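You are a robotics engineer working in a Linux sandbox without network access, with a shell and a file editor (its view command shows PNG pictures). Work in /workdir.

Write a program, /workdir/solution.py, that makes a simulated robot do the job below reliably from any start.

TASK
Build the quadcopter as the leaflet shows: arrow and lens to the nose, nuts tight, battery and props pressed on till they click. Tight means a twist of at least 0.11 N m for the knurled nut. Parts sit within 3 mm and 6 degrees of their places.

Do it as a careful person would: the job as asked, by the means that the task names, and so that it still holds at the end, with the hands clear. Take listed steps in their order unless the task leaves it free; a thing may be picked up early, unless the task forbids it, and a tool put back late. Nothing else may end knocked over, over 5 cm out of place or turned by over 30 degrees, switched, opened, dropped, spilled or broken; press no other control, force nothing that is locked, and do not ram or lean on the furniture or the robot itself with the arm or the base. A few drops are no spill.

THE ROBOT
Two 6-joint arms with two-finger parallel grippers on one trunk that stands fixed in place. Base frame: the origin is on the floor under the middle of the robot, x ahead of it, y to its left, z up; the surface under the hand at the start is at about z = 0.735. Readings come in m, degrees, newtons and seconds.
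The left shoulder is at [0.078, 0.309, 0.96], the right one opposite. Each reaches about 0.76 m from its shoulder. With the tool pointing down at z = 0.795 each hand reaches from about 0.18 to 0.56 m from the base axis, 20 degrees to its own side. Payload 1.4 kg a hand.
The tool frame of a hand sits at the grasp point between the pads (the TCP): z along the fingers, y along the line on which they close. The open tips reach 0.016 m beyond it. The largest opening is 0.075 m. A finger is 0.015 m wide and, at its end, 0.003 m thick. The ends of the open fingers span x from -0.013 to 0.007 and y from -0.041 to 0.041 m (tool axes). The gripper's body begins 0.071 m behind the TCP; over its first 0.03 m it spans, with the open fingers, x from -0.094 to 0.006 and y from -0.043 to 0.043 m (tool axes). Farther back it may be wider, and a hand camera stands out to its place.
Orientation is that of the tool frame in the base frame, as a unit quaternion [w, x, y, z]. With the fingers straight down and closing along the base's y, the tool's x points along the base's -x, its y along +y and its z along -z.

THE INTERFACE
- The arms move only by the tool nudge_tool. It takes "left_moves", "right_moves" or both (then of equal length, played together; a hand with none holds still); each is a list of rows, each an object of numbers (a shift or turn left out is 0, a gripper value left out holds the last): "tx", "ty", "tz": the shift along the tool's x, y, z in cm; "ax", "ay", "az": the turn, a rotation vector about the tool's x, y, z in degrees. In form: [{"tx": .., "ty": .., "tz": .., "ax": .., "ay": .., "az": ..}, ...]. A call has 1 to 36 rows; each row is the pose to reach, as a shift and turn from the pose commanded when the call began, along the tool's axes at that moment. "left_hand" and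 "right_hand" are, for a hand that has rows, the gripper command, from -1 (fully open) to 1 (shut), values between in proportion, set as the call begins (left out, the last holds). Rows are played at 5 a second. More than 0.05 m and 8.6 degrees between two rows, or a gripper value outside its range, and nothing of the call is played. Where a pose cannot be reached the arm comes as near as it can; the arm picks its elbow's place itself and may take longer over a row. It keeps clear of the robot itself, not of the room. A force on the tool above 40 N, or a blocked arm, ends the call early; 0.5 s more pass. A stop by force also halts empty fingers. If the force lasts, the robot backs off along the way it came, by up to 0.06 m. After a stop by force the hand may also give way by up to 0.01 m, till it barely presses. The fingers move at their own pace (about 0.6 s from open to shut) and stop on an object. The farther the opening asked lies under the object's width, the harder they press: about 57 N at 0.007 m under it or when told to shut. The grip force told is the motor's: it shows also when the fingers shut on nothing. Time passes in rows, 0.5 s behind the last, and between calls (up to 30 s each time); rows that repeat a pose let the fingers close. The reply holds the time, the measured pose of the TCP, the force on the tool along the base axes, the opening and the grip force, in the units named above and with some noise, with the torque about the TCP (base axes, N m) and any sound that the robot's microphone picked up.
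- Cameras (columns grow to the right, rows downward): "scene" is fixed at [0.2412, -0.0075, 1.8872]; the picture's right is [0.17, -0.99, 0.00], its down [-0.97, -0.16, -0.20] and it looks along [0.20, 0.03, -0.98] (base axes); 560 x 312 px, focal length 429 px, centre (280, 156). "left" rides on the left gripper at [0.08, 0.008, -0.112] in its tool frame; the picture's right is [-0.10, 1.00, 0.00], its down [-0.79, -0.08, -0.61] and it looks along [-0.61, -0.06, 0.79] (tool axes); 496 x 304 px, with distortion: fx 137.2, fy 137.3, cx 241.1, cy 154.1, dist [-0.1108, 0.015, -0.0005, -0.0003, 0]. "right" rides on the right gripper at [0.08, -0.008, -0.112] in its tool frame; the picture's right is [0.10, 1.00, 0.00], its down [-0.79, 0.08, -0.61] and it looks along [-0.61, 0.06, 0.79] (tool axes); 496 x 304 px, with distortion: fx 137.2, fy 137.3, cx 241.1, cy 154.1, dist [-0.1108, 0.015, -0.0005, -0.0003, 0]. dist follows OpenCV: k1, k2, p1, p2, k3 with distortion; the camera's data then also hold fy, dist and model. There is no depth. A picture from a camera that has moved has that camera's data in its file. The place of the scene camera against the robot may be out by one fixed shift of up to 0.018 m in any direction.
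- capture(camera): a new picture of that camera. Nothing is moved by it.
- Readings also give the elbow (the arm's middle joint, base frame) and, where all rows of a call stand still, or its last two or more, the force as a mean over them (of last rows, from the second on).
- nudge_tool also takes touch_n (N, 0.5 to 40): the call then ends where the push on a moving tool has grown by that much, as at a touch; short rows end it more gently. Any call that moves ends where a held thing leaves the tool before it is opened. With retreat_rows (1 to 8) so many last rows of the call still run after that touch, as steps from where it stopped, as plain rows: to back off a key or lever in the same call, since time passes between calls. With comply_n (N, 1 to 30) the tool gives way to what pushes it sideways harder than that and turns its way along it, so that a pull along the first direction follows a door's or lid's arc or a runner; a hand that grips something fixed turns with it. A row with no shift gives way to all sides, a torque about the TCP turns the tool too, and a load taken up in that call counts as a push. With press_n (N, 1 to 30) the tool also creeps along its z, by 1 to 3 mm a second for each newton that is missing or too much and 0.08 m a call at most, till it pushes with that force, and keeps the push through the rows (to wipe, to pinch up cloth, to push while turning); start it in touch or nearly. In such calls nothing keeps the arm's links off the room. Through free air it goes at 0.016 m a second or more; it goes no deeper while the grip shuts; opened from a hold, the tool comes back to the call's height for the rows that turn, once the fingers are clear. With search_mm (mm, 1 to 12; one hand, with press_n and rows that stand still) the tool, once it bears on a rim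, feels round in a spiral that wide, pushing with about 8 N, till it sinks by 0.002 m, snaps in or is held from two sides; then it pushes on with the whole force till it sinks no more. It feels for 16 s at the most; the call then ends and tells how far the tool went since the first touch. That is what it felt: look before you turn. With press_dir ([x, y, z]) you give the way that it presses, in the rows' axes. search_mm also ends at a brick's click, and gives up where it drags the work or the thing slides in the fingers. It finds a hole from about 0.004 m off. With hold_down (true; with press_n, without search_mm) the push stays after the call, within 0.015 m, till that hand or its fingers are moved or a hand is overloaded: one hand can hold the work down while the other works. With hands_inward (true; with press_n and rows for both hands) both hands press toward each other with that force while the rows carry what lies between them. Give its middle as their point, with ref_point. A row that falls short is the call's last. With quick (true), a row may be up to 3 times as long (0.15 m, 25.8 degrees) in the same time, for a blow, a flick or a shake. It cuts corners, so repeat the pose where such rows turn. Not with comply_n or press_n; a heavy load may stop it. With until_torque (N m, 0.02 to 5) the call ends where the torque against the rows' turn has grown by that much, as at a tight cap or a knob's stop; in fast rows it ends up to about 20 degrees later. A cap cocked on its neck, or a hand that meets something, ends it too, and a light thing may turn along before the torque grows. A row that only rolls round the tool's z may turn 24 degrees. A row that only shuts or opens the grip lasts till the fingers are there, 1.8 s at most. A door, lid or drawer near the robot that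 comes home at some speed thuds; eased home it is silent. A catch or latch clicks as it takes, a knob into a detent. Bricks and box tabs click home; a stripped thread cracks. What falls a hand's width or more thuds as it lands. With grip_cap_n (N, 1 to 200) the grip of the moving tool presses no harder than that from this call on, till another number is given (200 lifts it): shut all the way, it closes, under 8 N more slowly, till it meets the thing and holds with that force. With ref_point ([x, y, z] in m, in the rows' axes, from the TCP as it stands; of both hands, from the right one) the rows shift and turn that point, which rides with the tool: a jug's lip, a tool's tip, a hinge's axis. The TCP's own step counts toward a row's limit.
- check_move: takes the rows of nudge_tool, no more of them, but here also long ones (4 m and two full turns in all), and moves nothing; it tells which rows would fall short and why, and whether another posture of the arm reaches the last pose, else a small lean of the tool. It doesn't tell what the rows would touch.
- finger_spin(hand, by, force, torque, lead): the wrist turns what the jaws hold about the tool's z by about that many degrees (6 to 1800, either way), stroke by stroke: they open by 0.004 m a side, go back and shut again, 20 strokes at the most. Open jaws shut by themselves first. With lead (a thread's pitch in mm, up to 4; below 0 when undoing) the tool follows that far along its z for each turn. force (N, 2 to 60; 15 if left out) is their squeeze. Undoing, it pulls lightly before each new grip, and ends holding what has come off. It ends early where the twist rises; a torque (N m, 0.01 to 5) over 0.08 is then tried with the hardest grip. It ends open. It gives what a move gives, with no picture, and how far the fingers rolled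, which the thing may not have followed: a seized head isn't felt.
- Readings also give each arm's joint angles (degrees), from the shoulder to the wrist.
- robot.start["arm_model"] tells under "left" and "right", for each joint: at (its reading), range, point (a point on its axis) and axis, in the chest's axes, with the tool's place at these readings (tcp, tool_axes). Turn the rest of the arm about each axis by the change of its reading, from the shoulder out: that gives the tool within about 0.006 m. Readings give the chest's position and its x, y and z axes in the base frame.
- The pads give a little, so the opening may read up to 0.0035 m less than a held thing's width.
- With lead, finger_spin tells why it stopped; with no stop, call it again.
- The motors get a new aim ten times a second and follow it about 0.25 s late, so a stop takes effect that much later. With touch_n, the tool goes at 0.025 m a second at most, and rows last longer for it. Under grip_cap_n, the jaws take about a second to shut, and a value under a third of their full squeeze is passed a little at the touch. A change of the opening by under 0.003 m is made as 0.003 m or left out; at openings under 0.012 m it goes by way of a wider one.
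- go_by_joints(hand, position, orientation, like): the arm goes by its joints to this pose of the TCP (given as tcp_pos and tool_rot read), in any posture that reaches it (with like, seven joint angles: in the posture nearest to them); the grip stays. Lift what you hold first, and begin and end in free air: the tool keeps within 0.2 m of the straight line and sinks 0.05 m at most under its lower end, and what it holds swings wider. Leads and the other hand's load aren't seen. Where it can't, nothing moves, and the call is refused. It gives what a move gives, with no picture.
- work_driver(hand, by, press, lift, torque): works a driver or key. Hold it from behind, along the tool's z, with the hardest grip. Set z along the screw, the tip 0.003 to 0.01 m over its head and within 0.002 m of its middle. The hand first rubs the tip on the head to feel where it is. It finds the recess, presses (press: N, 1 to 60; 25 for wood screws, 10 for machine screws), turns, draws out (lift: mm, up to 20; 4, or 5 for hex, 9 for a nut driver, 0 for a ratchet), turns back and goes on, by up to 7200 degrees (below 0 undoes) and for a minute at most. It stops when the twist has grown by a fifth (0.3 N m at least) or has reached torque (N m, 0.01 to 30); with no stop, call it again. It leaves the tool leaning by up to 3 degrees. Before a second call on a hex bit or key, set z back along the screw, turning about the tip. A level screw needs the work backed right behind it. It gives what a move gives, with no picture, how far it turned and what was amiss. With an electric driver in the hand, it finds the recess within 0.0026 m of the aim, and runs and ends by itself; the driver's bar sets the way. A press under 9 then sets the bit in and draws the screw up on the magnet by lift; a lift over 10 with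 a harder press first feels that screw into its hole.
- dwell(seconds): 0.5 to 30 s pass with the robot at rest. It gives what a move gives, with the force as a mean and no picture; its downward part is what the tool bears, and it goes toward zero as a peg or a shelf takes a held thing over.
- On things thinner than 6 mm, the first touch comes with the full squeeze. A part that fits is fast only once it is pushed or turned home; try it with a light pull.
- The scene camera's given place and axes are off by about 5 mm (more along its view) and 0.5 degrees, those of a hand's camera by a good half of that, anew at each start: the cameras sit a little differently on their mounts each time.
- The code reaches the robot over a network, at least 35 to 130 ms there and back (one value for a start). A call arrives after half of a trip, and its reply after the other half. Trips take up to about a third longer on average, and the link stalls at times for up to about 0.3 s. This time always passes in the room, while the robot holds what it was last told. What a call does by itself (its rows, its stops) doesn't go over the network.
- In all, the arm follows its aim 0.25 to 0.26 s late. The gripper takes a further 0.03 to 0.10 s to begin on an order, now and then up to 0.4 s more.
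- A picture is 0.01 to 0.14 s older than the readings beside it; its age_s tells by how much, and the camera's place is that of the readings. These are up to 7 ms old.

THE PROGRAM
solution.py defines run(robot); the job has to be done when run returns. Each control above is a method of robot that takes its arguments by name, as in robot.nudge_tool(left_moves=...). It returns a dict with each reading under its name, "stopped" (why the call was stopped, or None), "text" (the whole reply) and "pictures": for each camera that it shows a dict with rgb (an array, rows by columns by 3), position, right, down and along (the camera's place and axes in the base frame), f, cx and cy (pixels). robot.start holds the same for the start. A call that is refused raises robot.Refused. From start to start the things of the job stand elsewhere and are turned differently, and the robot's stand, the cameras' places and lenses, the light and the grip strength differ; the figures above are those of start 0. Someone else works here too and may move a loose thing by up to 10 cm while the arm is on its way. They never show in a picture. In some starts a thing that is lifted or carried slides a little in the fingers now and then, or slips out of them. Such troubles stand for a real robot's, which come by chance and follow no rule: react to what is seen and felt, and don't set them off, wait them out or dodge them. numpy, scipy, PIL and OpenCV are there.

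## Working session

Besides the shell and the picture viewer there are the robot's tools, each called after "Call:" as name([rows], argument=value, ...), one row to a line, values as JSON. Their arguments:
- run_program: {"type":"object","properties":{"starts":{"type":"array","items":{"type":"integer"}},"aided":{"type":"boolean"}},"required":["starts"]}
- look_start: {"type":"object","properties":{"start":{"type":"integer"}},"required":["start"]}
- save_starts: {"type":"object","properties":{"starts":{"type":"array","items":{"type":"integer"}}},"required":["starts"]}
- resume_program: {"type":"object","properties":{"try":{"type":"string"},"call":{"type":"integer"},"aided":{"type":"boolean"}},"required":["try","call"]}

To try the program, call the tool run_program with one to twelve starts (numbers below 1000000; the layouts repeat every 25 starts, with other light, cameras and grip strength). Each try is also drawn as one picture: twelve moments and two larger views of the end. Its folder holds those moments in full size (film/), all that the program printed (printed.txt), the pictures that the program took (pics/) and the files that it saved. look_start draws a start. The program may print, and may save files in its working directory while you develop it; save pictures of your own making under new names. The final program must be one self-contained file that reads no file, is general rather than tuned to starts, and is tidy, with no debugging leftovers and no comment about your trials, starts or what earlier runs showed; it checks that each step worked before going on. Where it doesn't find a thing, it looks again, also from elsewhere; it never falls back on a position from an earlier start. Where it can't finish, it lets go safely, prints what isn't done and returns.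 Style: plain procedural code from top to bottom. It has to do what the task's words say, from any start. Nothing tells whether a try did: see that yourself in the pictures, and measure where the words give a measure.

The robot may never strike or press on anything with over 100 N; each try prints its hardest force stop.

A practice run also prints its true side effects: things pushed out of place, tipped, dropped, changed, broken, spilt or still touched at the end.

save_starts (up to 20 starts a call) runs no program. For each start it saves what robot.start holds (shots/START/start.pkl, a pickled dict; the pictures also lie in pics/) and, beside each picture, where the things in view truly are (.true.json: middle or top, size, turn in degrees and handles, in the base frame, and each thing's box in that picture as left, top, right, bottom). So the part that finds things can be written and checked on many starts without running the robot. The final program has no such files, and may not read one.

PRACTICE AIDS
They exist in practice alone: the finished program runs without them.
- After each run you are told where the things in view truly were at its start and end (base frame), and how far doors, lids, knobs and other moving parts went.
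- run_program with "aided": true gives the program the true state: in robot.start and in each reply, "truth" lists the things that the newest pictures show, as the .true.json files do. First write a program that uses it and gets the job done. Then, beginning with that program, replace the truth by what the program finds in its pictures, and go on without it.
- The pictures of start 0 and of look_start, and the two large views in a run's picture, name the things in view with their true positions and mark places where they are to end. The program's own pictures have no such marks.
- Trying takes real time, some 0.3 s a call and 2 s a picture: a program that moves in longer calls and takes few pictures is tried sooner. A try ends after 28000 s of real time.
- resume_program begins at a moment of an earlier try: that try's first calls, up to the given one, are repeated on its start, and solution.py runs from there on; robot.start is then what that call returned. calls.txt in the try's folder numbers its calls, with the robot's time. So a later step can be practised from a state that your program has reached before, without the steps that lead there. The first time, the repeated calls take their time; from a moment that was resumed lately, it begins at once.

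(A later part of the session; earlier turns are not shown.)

```bash
cd /workdir && cat src/a_math.py src/b_solid.py src/c_parts.py src/d_cam.py src/e_arm.py
```

```text
import copy

import cv2
import numpy as np
from scipy import fft
from scipy.optimize import linprog
from scipy.spatial.transform import Rotation

# ---------------------------------------------------------------- poses

MM = 0.001
UP = np.array([0.0, 0.0, 1.0])


def unit(v):
    v = np.asarray(v, float)
    return v / (np.linalg.norm(v, axis=-1, keepdims=True) + 1e-12)


def turn(axis, degrees):
    """Rotation matrices about a coordinate axis (0, 1 or 2)."""
    a = np.radians(np.asarray(degrees, float))
    R = np.zeros(a.shape + (3, 3))
    i, j = (axis + 1) % 3, (axis + 2) % 3
    R[..., axis, axis] = 1
    R[..., i, i] = R[..., j, j] = np.cos(a)
    R[..., j, i] = np.sin(a)
    R[..., i, j] = -np.sin(a)
    return R


def pose(p=(0, 0, 0), R=np.eye(3)):
    p, R = np.asarray(p, float), np.asarray(R, float)
    T = np.zeros(np.broadcast_shapes(p.shape[:-1], R.shape[:-2]) + (4, 4))
    T[..., :3, :3], T[..., :3, 3], T[..., 3, 3] = R, p, 1
    return T


def inverse(T):
    R = np.swapaxes(T[..., :3, :3], -1, -2)
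    return pose(-(R @ T[..., :3, 3:])[..., 0], R)


def carry(T, points):
    """Points (n, 3) moved by one pose or by a stack of poses."""
    return points @ np.swapaxes(T[..., :3, :3], -1, -2) + T[..., None, :3, 3]


def shifted(T, step):
    return pose(T[..., :3, 3] + step, T[..., :3, :3])


def nudged(T, twist):
    """T shifted and turned about its own origin, both in the outer axes."""
    return pose(T[:3, 3] + twist[:3], Rotation.from_rotvec(twist[3:]).as_matrix() @ T[:3, :3])


def twist_between(A, B):
    return np.r_[B[:3, 3] - A[:3, 3], Rotation.from_matrix(B[:3, :3] @ A[:3, :3].T).as_rotvec()]


def gap_between(A, B):
    """Distance in mm and angle in degrees."""
    twist = twist_between(A, B)
    return np.linalg.norm(twist[:3]) / MM, np.degrees(np.linalg.norm(twist[3:]))


def heading(v):
    return np.degrees(np.arctan2(v[..., 1], v[..., 0]))


def lean(T):
    return np.degrees(np.arccos(np.clip(T[..., 2, 2], -1, 1)))


# ---------------------------------------------------------------- shapes made of convex solids

COLOURS = {
    'mat': (1, 1, 1), 'wood': (1.15, .94, .65), 'cork': (1.15, .81, .48), 'dark': (.3, .3, .3), 'grey': (.5, .5, .5),
    'silver': (.9, .9, .9), 'white': (1.15, 1.15, 1.15), 'purple': (.36, .2, .5), 'red': (1.05, .3, .25),
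    'blue': (.3, .5, .9), 'yellow': (.8, .62, .15), 'brass': (.65, .5, .17), 'teal': (.22, .52, .5),
    'green': (.23, .48, .21), 'orange': (1.25, .65, .24), 'hand': (.3, .3, .3), 'none': (1, 1, 1)}
COLOUR_ID = {name: i for i, name in enumerate(COLOURS)}
PALETTE = np.array(list(COLOURS.values()), float)


def loft(colour, low, z0, high, z1, at=np.eye(4)):
    """A convex solid between two outlines (mm, anticlockwise)."""
    low, high = np.array(low, float), np.array(high, float)
    points = np.r_[np.c_[low, np.full(len(low), z0)], np.c_[high, np.full(len(high), z1)]]
    return colour, carry(at, points) * MM


def slab(colour, outline, z0, z1, at=np.eye(4)):
    return loft(colour, outline, z0, outline, z1, at)


def oblong(x0, x1, y0, y1):
    return [(x0, y0), (x1, y0), (x1, y1), (x0, y1)]


def mirrored(half):
    """An outline from its half at positive y, given with x rising."""
    return [(x, -y) for x, y in half] + [(x, y) for x, y in half[::-1]]


def ring(x, y, r, n=16):
    a = np.arange(n) * 2 * np.pi / n
    r = r / np.cos(np.pi / n) ** (2 / 3)
    return np.c_[x + r * np.cos(a), y + r * np.sin(a)]


def rod(colour, x, y, r, z0, z1, top=None, at=np.eye(4)):
    n = 16 if r > 3 else 8
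    return loft(colour, ring(x, y, r, n), z0, ring(x, y, top or r, n), z1, at)


def make_shape(solids):
    """Corner points, face planes and edges of a list of solids."""
    planes = np.zeros((len(solids), 18, 4))
    planes[..., 3] = -1
    edges, spans, count = [], [], 0
    for s, (_, v) in enumerate(solids):
        n = len(v) // 2
        for f, face in enumerate([[i, (i + 1) % n, n + (i + 1) % n, n + i] for i in range(n)]
                                 + [list(range(n)), list(range(n, 2 * n))]):
            centre = v[face].mean(0)
            normal = unit(np.cross(v[face] - centre, np.roll(v[face], -1, 0) - centre).sum(0) * 1e6)
            normal *= np.sign(normal @ (centre - v.mean(0)))
            planes[s, f] = np.r_[normal, -normal @ centre]
        for i in range(n):
            j = (i + 1) % n
            edges += [(count + a, count + b, s, f, g) for a, b, f, g in
                      ((i, j, i, n), (n + i, n + j, i, n + 1), (j, n + j, i, j))]
        spans.append(slice(count, count + 2 * n))
        count += 2 * n
    points = np.concatenate([v for _, v in solids])
    centres = np.array([v.mean(0) for _, v in solids])
    middle = (points.min(0) + points.max(0)) / 2
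    return {'points': points, 'planes': planes, 'edges': np.array(edges), 'centres': centres, 'spans': spans,
            'radii': np.array([np.linalg.norm(v - v.mean(0), axis=1).max() for _, v in solids]),
            'colour': np.array([COLOUR_ID[c] for c, _ in solids]),
            'middle': middle, 'radius': np.linalg.norm(points - middle, axis=1).max()}


def cast(scene, origin, rays):
    """For unit rays: distance to the first solid met, its thing's number in the scene, its number and colour."""
    depth = np.full(len(rays), 9.0)
    thing, solid = np.full(len(rays), -1), np.full(len(rays), -1)
    colour = np.full(len(rays), COLOUR_ID['none'])
    for k, (shape, T) in enumerate(scene):
        o, d = (origin - T[:3, 3]) @ T[:3, :3], rays @ T[:3, :3]
        to = shape['middle'] - o
        near = np.nonzero(to @ to - np.maximum(d @ to, 0) ** 2 < shape['radius'] ** 2)[0]
        to = shape['centres'] - o
        i, s = np.nonzero((to * to).sum(1) - np.maximum(d[near] @ to.T, 0) ** 2 < shape['radii'] ** 2)
        if not len(i):
            continue
        i, planes = near[i], shape['planes']
        height = (planes[..., :3] @ o + planes[..., 3])[s]
        slope = np.einsum('nfk,nk->nf', planes[s, :, :3], d[i]) + 1e-12
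        t = -height / slope
        enter, leave = np.where(slope < 0, t, 0).max(1), np.where(slope > 0, t, 9).min(1)
        hit = np.nonzero((enter < leave) & (enter > 0) & (enter < depth[i]))[0]
        hit = hit[np.argsort(-enter[hit])]
        i, s = i[hit], s[hit]
        depth[i], thing[i], solid[i], colour[i] = enter[hit], k, s, shape['colour'][s]
    return depth, thing, solid, colour


# ---------------------------------------------------------------- the kit, measured in mm

QUARTERS = [pose(R=turn(2, a)) for a in (0, 90, 180, 270)]
STUD, POST, MOTOR = 29, 15.25, 95
STUD_TOP, POST_TOP, SHAFT_TOP = 49.5, 30.5, 34
ARM_LENGTH, HOLE_PITCH = 93.35, 19.43


def bevelled(colour, x, y, height, c):
    wide = mirrored([(-x, y - c), (c - x, y), (x - c, y), (x, y - c)])
    narrow = mirrored([(c - x, y - c - .01), (c - x + .01, y - c), (x - c - .01, y - c), (x - c, y - c - .01)])
    return [loft(colour, narrow, 0, wide, c), slab(colour, wide, c, height - c),
            loft(colour, wide, height - c, narrow, height)]


def board_solids():
    """The project board; its frame has the origin under the quadcopter's middle, x to the tail and z up."""
    solids = [slab('mat', oblong(-213.3, 173.3, -448, 448), -1, 0),
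              slab('wood', oblong(-213.3, 173.3, -448, 448), -12, -1)]
    solids += [rod('cork', MOTOR, MOTOR, 12.5, 0, 3, at=Q) for Q in QUARTERS]
    return solids + [slab('dark', oblong(x - 20, x + 20, 180, 220), 0, 5.5) for x in (-45, 40)]


def frame_solids():
    mast = pose((58.4, 0, 10.4), turn(1, 28))
    solids = [slab('dark', mirrored([(-44, 20), (-37, 37), (37, 37), (44, 18)]), 0, 3),
              slab('dark', mirrored([(43.99, 18), (67, 11.7)]), 0, 3),
              slab('dark', mirrored([(-77, 11), (-70, 17), (-43.99, 20)]), 0, 3),
              slab('purple', oblong(53, 63.8, -6.7, 6.7), 3, 10.4),
              rod('dark', 0, 0, 1.5, 0, 31.7, at=mast), rod('red', 0, 0, 5.6, 31.7, 48.2, at=mast)]
    solids += [slab('grey', oblong(*tab), 0, 4.5) for tab in
               ((-15, 15, 37.6, 47.4), (-15, 15, -47.4, -37.6), (67.5, 76.7, -12, 12), (-86.7, -77.5, -12, 12))]
    for Q in QUARTERS:
        solids += [slab('purple', oblong(10.7, 12.8, -12.8, 12.8), 3, 9.3, pose((-59, 0, 0)) @ Q),
                   rod('silver', STUD, STUD, 2.4, 3, STUD_TOP, at=Q), rod('silver', POST, POST, 1.5, 3, POST_TOP, at=Q)]
    return solids


def arm_solids():
    return [slab('dark', mirrored([(-28.6, 5), (-25, 8), (71.6, 8)]), 0, 5),
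            slab('dark', mirrored([(71.59, 8), (86.7, 14), (ARM_LENGTH, 14)]), 0, 5),
            rod('dark', ARM_LENGTH, 0, 14, 0, 9.6), rod('purple', ARM_LENGTH, 0, 13.8, 9.6, 23.3),
            rod('silver', ARM_LENGTH, 0, 2.5, 23.3, SHAFT_TOP - 3)]


def clamp_solids():
    solids = [slab('silver', oblong(-23, 23, -23, 23), 0, 3), rod('dark', 0, 0, 3.8, 3, 3.05)]
    for Q in QUARTERS:
        solids += [slab('silver', [(13.5, 22.99), (22.99, 13.5), (35.5, 26), (35.5, 35.5), (26, 35.5)], 0, 3, Q),
                   rod('dark', STUD, STUD, 2.55, 3, 3.05, at=Q), rod('dark', POST, POST, 1.8, 3, 3.05, at=Q)]
    return solids


def circuit_solids(colour, half):
    return [slab(colour, oblong(-half, half, -half, half), 2.7, 4.5)] + [
        rod('white', POST, POST, 3.5, z0, z1, at=Q) for Q in QUARTERS for z0, z1 in ((0, 2.7), (4.5, 8))]


def deck_solids():
    solids = [slab('dark', mirrored(half), 26, 29) for half in (
        [(-16.01, 22), (16.01, 22)], [(-40, 19), (-36, 36), (-23, 36), (-16, 22)],
        [(16, 22), (23, 36), (36, 36), (44, 16)], [(-70, 13), (-39.99, 19)])]
    solids += [rod('purple', STUD, STUD, 5, 0, 26, at=Q) for Q in QUARTERS]
    for Q in QUARTERS[::2]:
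        solids += [slab('purple', oblong(-13.9, 13.9, 16.8, 19), 29, 38, Q),
                   slab('purple', oblong(37, 39.3, -9.6, 9.6), 29, 33.8, Q)]
    return solids


def prop_solids(colour, pitch):
    return [rod('dark', 0, 0, 7.2, 0, 12.5), rod('dark', 0, 0, 7.2, 12.5, 17, 5.9), rod('dark', 0, 0, 5.9, 17, 20, 2.2)
            ] + [slab(colour, ring(0, 0, 1) * [31.3, 6.8], -.6, .6, Q @ pose((31.9, 0, 4.9), turn(0, pitch)))
                 for Q in QUARTERS[::2]]


def finger_solids(opening):
    sections = [(16, -4.5, 5.8, .6, 3.2), (0, -13.5, 7.4, -.6, 4.4), (-20, -24, 10.6, -1.1, 6), (-40, -38, 8, .1, 17.5)]
    solids = [slab('hand', oblong(-94, 14, -55, 55), -150, -56)]
    for s in (1, -1):
        outlines = [(oblong(x0, x1, *sorted(s * (opening / MM / 2 + y) for y in ys)), z) for z, x0, x1, *ys in sections]
        solids += [loft('dark', *outlines[i + 1], *outlines[i]) for i in range(2)]
        solids += [loft('hand', *outlines[3], *outlines[2]), loft(
            'hand', oblong(-50, 10, *sorted(s * (opening / MM / 2 + y) for y in (0, 29))), -60, *outlines[3])]
    return solids


SHAPES = {kind: make_shape(solids) for kind, solids in {
    'board': board_solids(),
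    'table': [slab('wood', oblong(-230, 400, -600, 600), -40, -12)],
    'frame': frame_solids(),
    'arm': arm_solids(),
    'clamp': clamp_solids(),
    'driver': circuit_solids('blue', 22) + [slab('dark', oblong(-10.7, 10.7, -10.7, 10.7), 4.5, 7.1)],
    'camera': bevelled('yellow', 10, 10, 23, 1.5) + [rod('dark', 0, 0, 5.8, 10, 21, at=pose((0, 0, 15), turn(1, -90)))],
    'autopilot': circuit_solids('red', 20.5) + [
        slab('dark', oblong(5.5, 14.3, -5.4, 5.4), 4.5, 6), slab('white', oblong(-2.01, 2.9, -3.1, 3.1), 4.5, 4.6),
        slab('white', mirrored([(-12.4, .05), (-2, 8.3)]), 4.5, 4.6)],
    'deck': deck_solids(),
    'nut': [rod('brass', 0, 0, 8.25, 0, 11), rod('brass', 0, 0, 8.25, 11, 12, 7.25), rod('dark', 0, 0, 2.6, 12, 12.05)],
    'battery': bevelled('teal', 36, 16, 28, 3),
    'green prop': prop_solids('green', -17.7),
    'orange prop': prop_solids('orange', 17.7)}.items()}
# ---------------------------------------------------------------- pictures

def make_view(picture):
    axes = np.array([picture['right'], picture['down'], picture['along']], float).T
    return {'T': pose(picture['position'], Rotation.from_matrix(axes).as_matrix()),
            'f': np.array([picture['f'], picture.get('fy', picture['f'])]),
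            'c': np.array([picture['cx'], picture['cy']]),
            'dist': np.array(picture.get('dist', [0] * 5), float),
            'image': np.asarray(picture['rgb'], np.float32) / 180}


def project(view, points):
    """Pixel places of points; those behind the camera land far outside."""
    X = (points - view['T'][:3, 3]) @ view['T'][:3, :3]
    z = np.maximum(X[..., 2], 0.2 * np.hypot(X[..., 0], X[..., 1]) + 1e-9)
    x, y = X[..., 0] / z, X[..., 1] / z
    k1, k2, p1, p2, k3 = view['dist']
    r = x * x + y * y
    g = 1 + r * (k1 + r * (k2 + r * k3))
    return np.stack([x * g + 2 * p1 * x * y + p2 * (r + 2 * x * x),
                     y * g + p1 * (r + 2 * y * y) + 2 * p2 * x * y], -1) * view['f'] + view['c']


def rays_through(view, pixels):
    K = np.array([[view['f'][0], 0, view['c'][0]], [0, view['f'][1], view['c'][1]], [0, 0, 1]])
    flat = cv2.undistortPointsIter(np.asarray(pixels, float).reshape(-1, 1, 2), K, view['dist'], None, None,
                                   (cv2.TERM_CRITERIA_COUNT, 25, 0))[:, 0]
    return unit(np.c_[flat, np.ones(len(flat))]) @ view['T'][:3, :3].T


def in_picture(view, pixels, border=2):
    rows, columns = view['image'].shape[:2]
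    return ((pixels >= border) & (pixels <= np.array([columns, rows]) - 1 - border)).all(-1)


def sample(image, pixels):
    """Values of an image at pixel places of shape (n, m, 2)."""
    pixels = pixels.astype(np.float32)
    return cv2.remap(image, pixels[..., 0], pixels[..., 1], cv2.INTER_LINEAR, borderMode=cv2.BORDER_REPLICATE)


def pixel_slopes(view, points, normals):
    """How far the pictured points move along the normals for each metre along x, y and z."""
    steps = project(view, points[:, None] + np.r_[np.zeros((1, 3)), np.eye(3) * 1e-5])
    return np.einsum('nkp,np->nk', steps[:, 1:] - steps[:, :1], normals) / 1e-5


def outline_samples(view, scene, wanted):
    """Points on the visible outlines of the wanted things, with the colours on both sides."""
    eye, found = view['T'][:3, 3], []
    for k in wanted:
        shape, T = scene[k]
        a, b, s, f, g = shape['edges'].T
        o = (eye - T[:3, 3]) @ T[:3, :3]
        facing = shape['planes'][..., :3] @ o + shape['planes'][..., 3] > 0
        edge = np.nonzero(facing[s, f] != facing[s, g])[0]
        A, B = shape['points'][a[edge]], shape['points'][b[edge]]
        length = np.linalg.norm(B - A, axis=1)
        closest = A + (B - A) * np.clip(((o - A) * (B - A)).sum(1) / (length ** 2 + 1e-12), 0, 1)[:, None]
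        count = np.ceil(length / np.linalg.norm(closest - o, axis=1) * view['f'][0] / 2).clip(1, 250).astype(int)
        i = np.repeat(np.arange(len(edge)), count)
        t = (np.arange(len(i)) - np.repeat(np.cumsum(count) - count, count) + 0.5) / count[i]
        local, step = A[i] + (B - A)[i] * t[:, None], (B - A)[i] / count[i, None]
        found.append(np.c_[np.full(len(i), k), s[edge][i], edge[i], t, local, carry(T, local), step @ T[:3, :3].T])
    found = np.concatenate(found)
    found = found[in_picture(view, project(view, found[:, 7:10]), 3)]
    if not len(found):
        return None
    thing, solid, world = found[:, 0].astype(int), found[:, 1].astype(int), found[:, 7:10]
    pixel = project(view, world)
    along = (project(view, world + found[:, 10:] * 0.01) - pixel) * 100
    normal = unit(along)[:, ::-1] * [-1, 1]
    rays = rays_through(view, np.r_[pixel + 0.15 * normal, pixel - 0.15 * normal])
    depth, met, met_solid, colour = (v.reshape(2, -1) for v in cast(scene, eye, rays))
    own = (met == thing) & (met_solid == solid)
    inner, n = own[1].astype(int), np.arange(len(thing))
    normal *= (2 * inner - 1)[:, None]
    inside, outside = colour[inner, n], colour[1 - inner, n]
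    keep = (own[0] != own[1]) & (inside != outside)
    for c in ('hand', 'none'):
        keep &= (outside != COLOUR_ID[c]) & (inside != COLOUR_ID[c])
    samples = {'thing': thing, 'solid': solid, 'edge': found[:, 2].astype(int), 't': found[:, 3],
               'local': found[:, 4:7], 'world': world, 'pixel': pixel, 'normal': normal, 'inside': inside,
               'outside': outside, 'weight': np.minimum(np.linalg.norm(along, axis=1) / 2, 1)}
    return {key: value[keep] for key, value in samples.items()} if keep.any() else None


def find_edges(view, samples, reach):
    """The three best edges across each outline sample: their offsets in pixels and their merits."""
    offsets = np.arange(-reach - 2, reach + 2.1, 0.5)
    normal = samples['normal']
    line = samples['pixel'][:, None] + normal[:, None] * offsets[:, None]
    side = normal[:, None, ::-1] * [-0.8, 0.8]
    profile = sum(sample(view['image'], line + k * side) for k in (-1, 0, 1)) / 3
    a, b = PALETTE[samples['inside']], PALETTE[samples['outside']]
    contrast = b - a
    contrast -= 0.6 * contrast.mean(1, keepdims=True)
    unsure = np.isin(samples['inside'], COLOUR_ID['silver']) | np.isin(samples['outside'], COLOUR_ID['silver'])
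    unsure &= np.ptp(contrast, axis=1) < 0.05
    level = np.einsum('nmk,nk->nm', profile, unit(contrast))
    slope = (level[:, 4:] - level[:, :-4]) / 2 + level[:, 3:-1] - level[:, 1:-3]
    slope[unsure] = abs(slope[unsure])
    before, middle, after = slope[:, 1:-3], slope[:, 2:-2], slope[:, 3:-1]
    fine = np.clip((before - after) / np.minimum(before - 2 * middle + after, -1e-6), -1, 1) / 4
    merit = middle ** 2 / (middle ** 2 + 0.2 ** 2) * ((middle >= before) & (middle > after) & (middle > 0.05))
    merit *= in_picture(view, line[:, 4:-4], 2)
    best = np.argsort(-merit, axis=1)[:, :3]
    return np.take_along_axis(offsets[4:-4] + fine, best, 1), np.take_along_axis(merit, best, 1)


# ---------------------------------------------------------------- the arms' geometry

SIDE = {'left': 1, 'right': -1}
JOINTS = [0, 1, 3, 4, 5, 6]
LOWEST = np.array([-100, -60, 29, -85, 18, -116.0])
HIGHEST = np.array([100, 114, 160, 85, 162, 116.0])
UPPER_ARM, FOREARM, ELBOW_STEP, WRIST_LINK = 0.264, 0.245, 0.06, 0.074
WRIST_IN_TOOL = np.array([-0.044, 0, -0.1663])
PAD = np.array([0.6, 0, 9]) * MM
DOWN = np.diag([-1.0, 1, -1])


def shoulder(hand):
    return np.array([0.06, 0.3 * SIDE[hand], 0.96])


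def chain(hand, q):
    """For joint angles in degrees: a point on each joint's axis, the axes, and the tool's pose (base frame)."""
    s, q = SIDE[hand], np.moveaxis(np.asarray(q, float), -1, 0)
    R1 = turn(2, -s * q[0])
    R2, R3, R4 = (R1 @ turn(1, a) for a in (q[1], q[1] + q[2] - 90, q[1] + q[2] + q[3] - 180))
    R6 = R4 @ turn(0, s * (q[4] - 90)) @ turn(2, s * q[5]) @ DOWN
    p2 = shoulder(hand) + 0.02 * R1[..., 0]
    p3 = p2 + UPPER_ARM * R2[..., 2]
    p4 = p3 + R3 @ [FOREARM, 0, ELBOW_STEP]
    p5 = p4 - WRIST_LINK * R4[..., 2]
    points = np.stack([p2 - 0.02 * R1[..., 0], p2, p3, p4, p5, p5], -2)
    axes = np.stack([-s * R1[..., 2], R1[..., 1], R1[..., 1], R1[..., 1], s * R4[..., 0], -s * R6[..., 2]], -2)
    return points, axes, pose(p5 - R6 @ WRIST_IN_TOOL, R6)


def tool_at(hand, q):
    return chain(hand, q)[2]


def joint_slopes(hand, q, point=None):
    """How a point of the tool (its TCP if none is given) shifts and turns for each degree of each joint."""
    points, axes, T = chain(hand, q)
    point = T[:3, 3] if point is None else point
    return np.radians(np.c_[np.cross(axes, point - points), axes]).T


def joints_for(hand, T):
    """Joint angles for tool poses; one out of reach gets a stretched elbow."""
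    s, R = SIDE[hand], T[..., :3, :3]
    wrist = T[..., :3, 3] + R @ WRIST_IN_TOOL - shoulder(hand)
    swing = heading(wrist)
    R = turn(2, -swing) @ R @ DOWN
    pitch = np.arctan2(R[..., 0, 2], R[..., 2, 2])
    pitch -= 2 * np.pi * (pitch > 2)
    side = -np.arcsin(np.clip(R[..., 1, 2], -1, 1))
    roll = np.arctan2(R[..., 1, 0], R[..., 1, 1])
    x = np.hypot(wrist[..., 0], wrist[..., 1]) - 0.02 + WRIST_LINK * np.sin(pitch)
    z = wrist[..., 2] + WRIST_LINK * np.cos(pitch)
    lower = np.hypot(FOREARM, ELBOW_STEP)
    bend = np.arccos(np.clip((x * x + z * z - UPPER_ARM ** 2 - lower ** 2) / (2 * UPPER_ARM * lower), -1, 1))
    q2 = np.arctan2(x, z) - np.arctan2(lower * np.sin(bend), UPPER_ARM + lower * np.cos(bend))
    q3 = bend + np.arctan2(ELBOW_STEP, FOREARM)
    q4 = pitch - q2 - q3 + np.pi
    return np.degrees(np.stack([-s * np.radians(swing), q2, q3, q4, np.pi / 2 + s * side, s * roll], -1))


def spare(q):
    """The degrees that joint angles keep from their useful limits."""
    return np.minimum(q - LOWEST, HIGHEST - q).min(-1)


def weight_torques(hand, q):
    """About what the links' weight puts on each joint, in N m."""
    points, axes, T = chain(hand, q)
    centres = np.r_[(points[1:4] + points[2:5]) / 2, carry(T, np.array([[-0.044, 0, -0.146], [-0.035, 0, -0.095]]))]
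    weights = np.outer([1.47, 0.98, 0.47, 0.4, 0.6], -9.81 * UP)
    return np.array([(np.cross(centres - points[j], weights)[max(j - 1, 0):] @ axes[j]).sum() for j in range(6)])
```

```bash
cd /workdir && cat src/f_belief.py src/g_see.py
```

```text
# ---------------------------------------------------------------- what is believed, and how surely

# One Kalman filter holds the robot's place against the board, each arm's reading errors and every part's pose.
KIT = {'frame': 1, 'arm': 4, 'clamp': 1, 'driver': 1, 'camera': 1, 'autopilot': 1, 'deck': 1, 'nut': 4, 'battery': 1,
       'green prop': 2, 'orange prop': 2}
OFFSET, DRIFT, SAG, MOUNT, SWELL, PER_ARM = 0, 6, 12, 18, 24, 25
UNKNOWNS = 6 + 2 * PER_ARM + 6 * sum(KIT.values())
DRIFT_SPREAD = np.array([.2, .2, .2, .3, .3, .3])
WORLD, ARMS, THINGS = {}, {}, {}


def spreads(mm, degrees):
    return np.r_[np.broadcast_to(mm, 3) * MM, np.radians(np.broadcast_to(degrees, 3))]


def begin_belief(start):
    """Sets up the filter; the board is first taken to lie straight ahead."""
    WORLD.update(stand=pose((-0.53, 0, -0.747)), board=np.eye(4), reading=start, views=[], clicks=0)
    first = [spreads((100, 100, 3), (.3, .3, 1.5))]
    for i, hand in enumerate(SIDE):
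        ARMS[hand] = {'slot': 6 + PER_ARM * i, 'errors': np.zeros(PER_ARM), 'q': read_angles(hand, start),
                      'opening': start[hand + '_opening']}
        given = inverse(tool_at(hand, ARMS[hand]['q'])) @ make_view(start['pictures'][hand])['T']
        ARMS[hand].update(given_mount=given, mount=given)
        first += [[1.5, 1.5, 1.5, 2, 2.5, 4], DRIFT_SPREAD, [0, .15, .15, .6, .6, 1], spreads(3, .5), [.25]]
    THINGS.clear()
    for kind, count in KIT.items():
        for i in range(count):
            THINGS[kind if count == 1 else f'{kind} {i + 1}'] = {
                'kind': kind, 'slot': 6 + 2 * PER_ARM + 6 * len(THINGS), 'T': np.eye(4), 'hand': None,
                'known': False, 'placed': False}
    WORLD['spread'] = np.diag(np.concatenate(first + [np.zeros(6 * len(THINGS))]) ** 2)


def read_angles(hand, reading):
    turned = tool_at(hand, np.array(reading[hand + '_joint angles'])[JOINTS])[:3, :3]
    return joints_for(hand, pose(reading[hand + '_tcp_pos'], turned))


def angle_errors(hand, q):
    e = ARMS[hand]['errors']
    return e[OFFSET:DRIFT] + e[DRIFT:SAG] + e[SAG:MOUNT] * weight_torques(hand, q)


def tool_pose(hand, q=None):
    """Where the tool truly is in the board's frame when the joints read q."""
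    q = ARMS[hand]['q'] if q is None else np.asarray(q)
    return WORLD['stand'] @ tool_at(hand, q + angle_errors(hand, q.reshape(-1, 6).mean(0)))


def readings_for(hand, T):
    """What the joints read when the tool truly is at T; for a stack of poses, roughly."""
    q = joints_for(hand, inverse(WORLD['stand']) @ T)
    if q.ndim > 1:
        return q - angle_errors(hand, np.array([0, 55, 80, 20, 90, 0.0]))
    return q - angle_errors(hand, q - angle_errors(hand, q))


def place_of(name):
    thing = THINGS[name]
    return tool_pose(thing['hand']) @ thing['T'] if thing['hand'] else thing['T']


def held_by(hand):
    return next((name for name, thing in THINGS.items() if thing['hand'] == hand), None)


def lever(origin, point):
    L = np.eye(6)
    L[:3, 3:] = np.cross(np.eye(3), point - origin).T
    return L


def both(R):
    return np.kron(np.eye(2), R)


def tool_slopes(hand, point):
    """How a point that rides with the tool shifts and turns with each unknown."""
    stand, q, slot = WORLD['stand'], ARMS[hand]['q'], ARMS[hand]['slot']
    J = both(stand[:3, :3]) @ joint_slopes(hand, q + angle_errors(hand, q), (point - stand[:3, 3]) @ stand[:3, :3])
    A = np.zeros((6, UNKNOWNS))
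    A[:, :6] = lever(np.zeros(3), point)
    A[:, slot:slot + MOUNT] = np.c_[J, J, J * weight_torques(hand, q)]
    return A


def camera_slopes(hand, point):
    tool, slot = tool_pose(hand), ARMS[hand]['slot'] + MOUNT
    A = tool_slopes(hand, point)
    A[:, slot:slot + 6] = lever((tool @ ARMS[hand]['mount'])[:3, 3], point) @ both(tool[:3, :3])
    return A


def thing_slopes(name):
    hand, slot = THINGS[name]['hand'], THINGS[name]['slot']
    A = tool_slopes(hand, place_of(name)[:3, 3]) if hand else np.zeros((6, UNKNOWNS))
    A[:, slot:slot + 6] = both(tool_pose(hand)[:3, :3]) if hand else np.eye(6)
    return A


def correct(step):
    WORLD['stand'] = nudged(np.eye(4), step[:6]) @ WORLD['stand']
    for arm in ARMS.values():
        own = step[arm['slot']:arm['slot'] + PER_ARM]
        arm['errors'] = arm['errors'] + own
        arm['mount'] = nudged(arm['mount'], own[MOUNT:SWELL])
    for thing in THINGS.values():
        thing['T'] = nudged(thing['T'], step[thing['slot']:thing['slot'] + 6])


def learn(A, surprise, spread):
    """Takes in that A times the unknowns' errors is the surprise, give or take the spread."""
    P = WORLD['spread']
    gain = np.linalg.solve(A @ P @ A.T + np.diag(np.square(spread)), A @ P).T
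    P = P - gain @ A @ P
    WORLD['spread'] = (P + P.T) / 2
    correct(gain @ surprise)


def loosen(slot, spread):
    i = slot + np.arange(len(spread))
    WORLD['spread'][i, i] += np.square(spread)


def loosen_about(name, point, spread):
    """Makes a thing's pose less sure by shifts, and by turns about a point; all in the frame that it rides with."""
    slot, L = THINGS[name]['slot'], lever(point, THINGS[name]['T'][:3, 3])
    WORLD['spread'][slot:slot + 6, slot:slot + 6] += L @ np.diag(np.square(spread)) @ L.T


def jostle(mm, degrees):
    """All that is fitted may have shifted and turned in the jig together, and each part a little on its own."""
    A = np.zeros((UNKNOWNS, 6))
    for thing in THINGS.values():
        if thing['placed']:
            A[thing['slot']:thing['slot'] + 6] = lever(np.zeros(3), thing['T'][:3, 3])
            loosen(thing['slot'], spreads((.05, .05, .02), (.02, .02, .2)))
    A *= spreads((mm, mm, 0), (0, 0, degrees))
    WORLD['spread'] += A @ A.T


def put(name, T, spread):
    """Forgets all about a thing's pose and takes it to be T in the board's frame."""
    thing, P = THINGS[name], WORLD['spread']
    thing.update(T=T, hand=None, known=True, seen=True)
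    P[thing['slot']:thing['slot'] + 6] = P[:, thing['slot']:thing['slot'] + 6] = 0
    loosen(thing['slot'], spread)


def hand_over(name, hand):
    """From now on the thing rides with that hand, or with none."""
    thing, T, A = THINGS[name], place_of(name), thing_slopes(name)
    if hand:
        tool = tool_pose(hand)
        T, A = inverse(tool) @ T, both(tool[:3, :3].T) @ (A - tool_slopes(hand, T[:3, 3]))
    F = np.eye(UNKNOWNS)
    F[thing['slot']:thing['slot'] + 6] = A
    WORLD['spread'] = F @ WORLD['spread'] @ F.T
    thing.update(T=T, hand=hand)


def note_motion(hand, q):
    """Play in the gears makes the readings' errors wander as the joints turn."""
    arm = ARMS[hand]
    travel = abs(q - arm['q'])
    keep = np.exp(-(travel + 0.15 * travel.sum()) / 25)
    i = arm['slot'] + DRIFT + np.arange(6)
    WORLD['spread'][i] *= keep[:, None]
    WORLD['spread'][:, i] *= keep
    loosen(i[0], DRIFT_SPREAD * np.sqrt(1 - keep ** 2))
    arm['errors'][DRIFT:SAG] *= keep
    arm['q'] = q


def note_reading(reading):
    WORLD['reading'] = reading
    WORLD['clicks'] += any(sound in str(reading.get('heard')) for sound in ('snap', 'click'))
    for hand, arm in ARMS.items():
        note_motion(hand, read_angles(hand, reading))
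        arm['opening'] = reading[hand + '_opening']
# ---------------------------------------------------------------- fitting the shapes to the pictures

def scene_now(hand=None):
    """The shapes and poses of all that is known, by name; a hand's fingers and its load if one is given."""
    scene = {name: (SHAPES[name], WORLD['board']) for name in ('board', 'table')}
    scene.update({name: (SHAPES[thing['kind']], place_of(name)) for name, thing in THINGS.items()
                  if thing['known'] and thing['hand'] in (None, hand)})
    if hand:
        scene['fingers'] = make_shape(finger_solids(ARMS[hand]['opening'])), tool_pose(hand)
    return scene


def camera_pose(hand):
    return tool_pose(hand) @ ARMS[hand]['mount']


def coarse_pixels(view, step=6):
    rows, columns = view['image'].shape[:2]
    return np.mgrid[step // 2:columns:step, step // 2:rows:step].reshape(2, -1).T


def balance(view, scene):
    """Scales the picture's colours so that the lit board is white."""
    pixels = coarse_pixels(view)
    colour = cast(list(scene.values()), view['T'][:3, 3], rays_through(view, pixels))[3]
    seen = view['image'][pixels[:, 1], pixels[:, 0]][colour == COLOUR_ID['mat']]
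    seen = seen[np.ptp(seen, axis=1) < 0.25 * seen.mean(1)]
    if len(seen) > 30:
        level = seen.mean(1)
        low, high = np.percentile(level, [50, 90])
        view['image'] /= np.median(seen[(level >= low) & (level <= high)], axis=0)


def nearest_edges(offsets, merits, shift, scale):
    """For each outline sample moved by the shift: the way to its likeliest edge and that edge's weight."""
    miss = offsets - shift[..., None]
    weight = merits / (1 + (miss / scale) ** 2) ** 2
    best = weight.argmax(-1)[..., None]
    return np.take_along_axis(miss, best, -1)[..., 0], np.take_along_axis(weight, best, -1)[..., 0]


def best_start(B, offsets, merits, reach):
    """Tries several starting guesses z, for which the samples move by B z, and gives the best outcome."""
    some = slice(None, None, 1 + len(B) // 250)
    B, offsets, merits = B[some], offsets[some], merits[some]
    ways = np.linalg.svd(B, full_matrices=False)[2][:6]
    B = B @ ways.T
    z = np.random.default_rng(0).normal(size=(32, len(ways))) * np.linspace(0, 1.6, 32)[:, None]
    for scale in np.geomspace(max(reach / 4, 1), 0.8, 7):
        miss, weight = nearest_edges(offsets, merits, z @ B.T, scale)
        weight = weight / scale ** 2
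        H = (B.T * weight[:, None]) @ B + np.eye(len(ways))
        z = z + np.linalg.solve(H, ((weight * miss) @ B - z)[..., None])[..., 0]
    worth = nearest_edges(offsets, merits, z @ B.T, 1.2)[1].sum(1) - 0.7 * (z * z).sum(1)
    return z[worth.argmax()] @ ways


def fit_outlines(view, scene, names, S, swell):
    """Finds the twists of the named shapes (and the change in how far bright areas swell) that suit the picture.

    S is their spread beforehand. Gives the twists, the information on them, and for each shape the
    number of outline samples in view and the share of them that found an edge.
    """
    values, vectors = np.linalg.eigh(S)
    L = vectors * np.sqrt(np.maximum(values, 0))
    z, unsure, wanted = np.zeros(len(S)), np.eye(len(S)), [list(scene).index(name) for name in names]
    for attempt in range(4):
        y, moved = L @ z, list(scene.values())
        for i, k in enumerate(wanted):
            moved[k] = moved[k][0], nudged(moved[k][1], y[6 * i:6 * i + 6])
        samples = outline_samples(view, moved, wanted)
        if samples is None:
            return None
        G, J = pixel_slopes(view, samples['world'], samples['normal']), np.zeros((len(samples['world']), len(S)))
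        for i, k in enumerate(wanted):
            own = samples['thing'] == k
            J[own, 6 * i:6 * i + 6] = np.c_[G[own], np.cross(samples['world'][own] - moved[k][1][:3, 3], G[own])]
        J[:, -1] = np.clip((PALETTE[samples['inside']] - PALETTE[samples['outside']]).mean(1) / 0.4, -1, 1)
        B = J @ L
        reach = int(np.clip(2.5 + 3 * np.percentile(np.sqrt(((B @ unsure) * B).sum(1)), 80), 2, 16 if not attempt else 6))
        offsets, merits = find_edges(view, samples, reach)
        offsets, weighted = offsets - J[:, -1:] * (swell + y[-1]), merits * samples['weight'][:, None]
        step = best_start(B, offsets, weighted, reach) if not attempt and reach > 2 else np.zeros(len(S))
        for scale in (1.5, 1.0, 0.7, 0.7):
            miss, weight = nearest_edges(offsets, weighted, B @ step, scale)
            unsure = np.linalg.inv((B.T * weight) @ B / 0.6 ** 2 + np.eye(len(S)))
            step += unsure @ (B.T @ (weight * miss) / 0.6 ** 2 - z - step)
        z += step
        if attempt and np.percentile(abs(B @ step), 90) < 0.5:
            break
    found = (np.minimum(merits / 0.3, 1) * (abs(offsets - (B @ step)[:, None]) < 1)).max(1) * samples['weight']
    counts = np.array([samples['weight'][samples['thing'] == k].sum() for k in wanted])
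    shares = np.array([found[samples['thing'] == k].sum() for k in wanted]) / (counts + 1e-9)
    return L @ z, (J.T * weight) @ J / 0.6 ** 2, counts, shares, z @ z


def take_in(hand, view, names, least_share=0.0):
    """Corrects the belief by the outlines of the named things, unless too few of them are found.

    Gives the number of outline samples in view, the share of them that was found, and how unlikely the correction is.
    """
    scene, arm = scene_now(hand), ARMS[hand]
    view['T'] = camera_pose(hand)
    rows = []
    for name in names:
        origin = scene[name][1][:3, 3]
        own = thing_slopes(name) if name in THINGS else tool_slopes(hand, origin) if name == 'fingers' else 0
        rows.append(own - camera_slopes(hand, origin))
    A, P = np.concatenate(rows + [np.eye(UNKNOWNS)[[arm['slot'] + SWELL]]]), WORLD['spread']
    slack = [spreads(.3, .08) if name == 'board' else spreads(.4, .3) if name == 'fingers' else spreads(.12, .25)
             for name in names]
    S = A @ P @ A.T + np.diag(np.concatenate(slack + [[.1]]) ** 2)
    for i, (shape, T) in enumerate(scene[name] for name in names):
        depth_doubt = (T[:3, 3] - view['T'][:3, 3]) * 0.2 * MM / shape['radius']
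        S[6 * i:6 * i + 3, 6 * i:6 * i + 3] += np.outer(depth_doubt, depth_doubt)
    fit = fit_outlines(view, scene, names, S, arm['errors'][SWELL])
    if fit is None:
        return 0, 0, 0
    y, H, counts, shares, strain = fit
    count, share = counts.sum(), counts @ shares / counts.sum()
    if share >= least_share and count > 6:
        P = P - P @ A.T @ np.linalg.solve(np.eye(len(S)) + H @ S, H) @ A @ P
        correct(WORLD['spread'] @ A.T @ np.linalg.solve(S, y))
        WORLD['spread'] = (P + P.T) / 2
        view['T'] = camera_pose(hand)
    return count, share, strain


def take_in_load(hand, view, name):
    """Like take_in for a held part: it counts as having stayed as it was unless a slid or swung pose suits far better."""
    thing = THINGS[name]
    before, spread = thing['T'], WORLD['spread']
    stayed, tried = take_in(hand, view, [name], 2), []
    for swing in (0, -15, 15, -30, 30, -50, 50):
        if max([stayed[1] - 0.1] + [t[0] for t in tried]) < 0.6:
            thing['T'], WORLD['spread'] = pose(PAD, turn(1, swing)) @ pose(-PAD) @ before, spread.copy()
            loosen_about(name, PAD, spreads((3, .3, 3), (1.5, 6, 1.5)))
            share, strain = take_in(hand, view, [name], 2)[1:]
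            tried.append((share - strain / 200 - abs(swing) / 300, thing['T'], WORLD['spread']))
    merit, T, wider = max(tried, key=lambda t: t[0], default=(0, None, None))
    if merit > max(stayed[1] + 0.2, 0.5):
        print(name, 'has slid in the fingers')
        thing['T'], WORLD['spread'] = T, wider
        return take_in(hand, view, [name], 0.5)
    thing['T'], WORLD['spread'] = before, spread
    return take_in(hand, view, [name], 0.5) if thing.pop('just taken', False) else stayed


def digest(hand, picture):
    """Lets one picture of a hand's camera correct the belief; gives the picture as a view."""
    view = make_view(picture)
    note_motion(hand, joints_for(hand, view['T'] @ inverse(ARMS[hand]['given_mount'])))
    view.update(T=camera_pose(hand), hand=hand, fits={}, load=[held_by(hand)])
    balance(view, scene_now(hand))
    eye = view['T'][:3, 3]
    near = sorted((np.linalg.norm(place_of(name)[:3, 3] - eye), name) for name, thing in THINGS.items()
                  if thing['known'] and thing['hand'] in (None, hand))
    fixed = ['board'] + [name for far, name in near if THINGS[name]['placed'] and far < 0.4]
    view['fits']['fingers'] = take_in(hand, view, ['fingers'], 0.5)
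    view['fits']['board'] = take_in(hand, view, fixed, 0.4)
    for far, name in near:
        if THINGS[name]['hand']:
            view['fits'][name] = take_in_load(hand, view, name)
        elif far < 0.33 and name not in fixed:
            view['fits'][name] = take_in(hand, view, [name], 0.5)
    view['scene'] = scene_now(hand)
    return view
```

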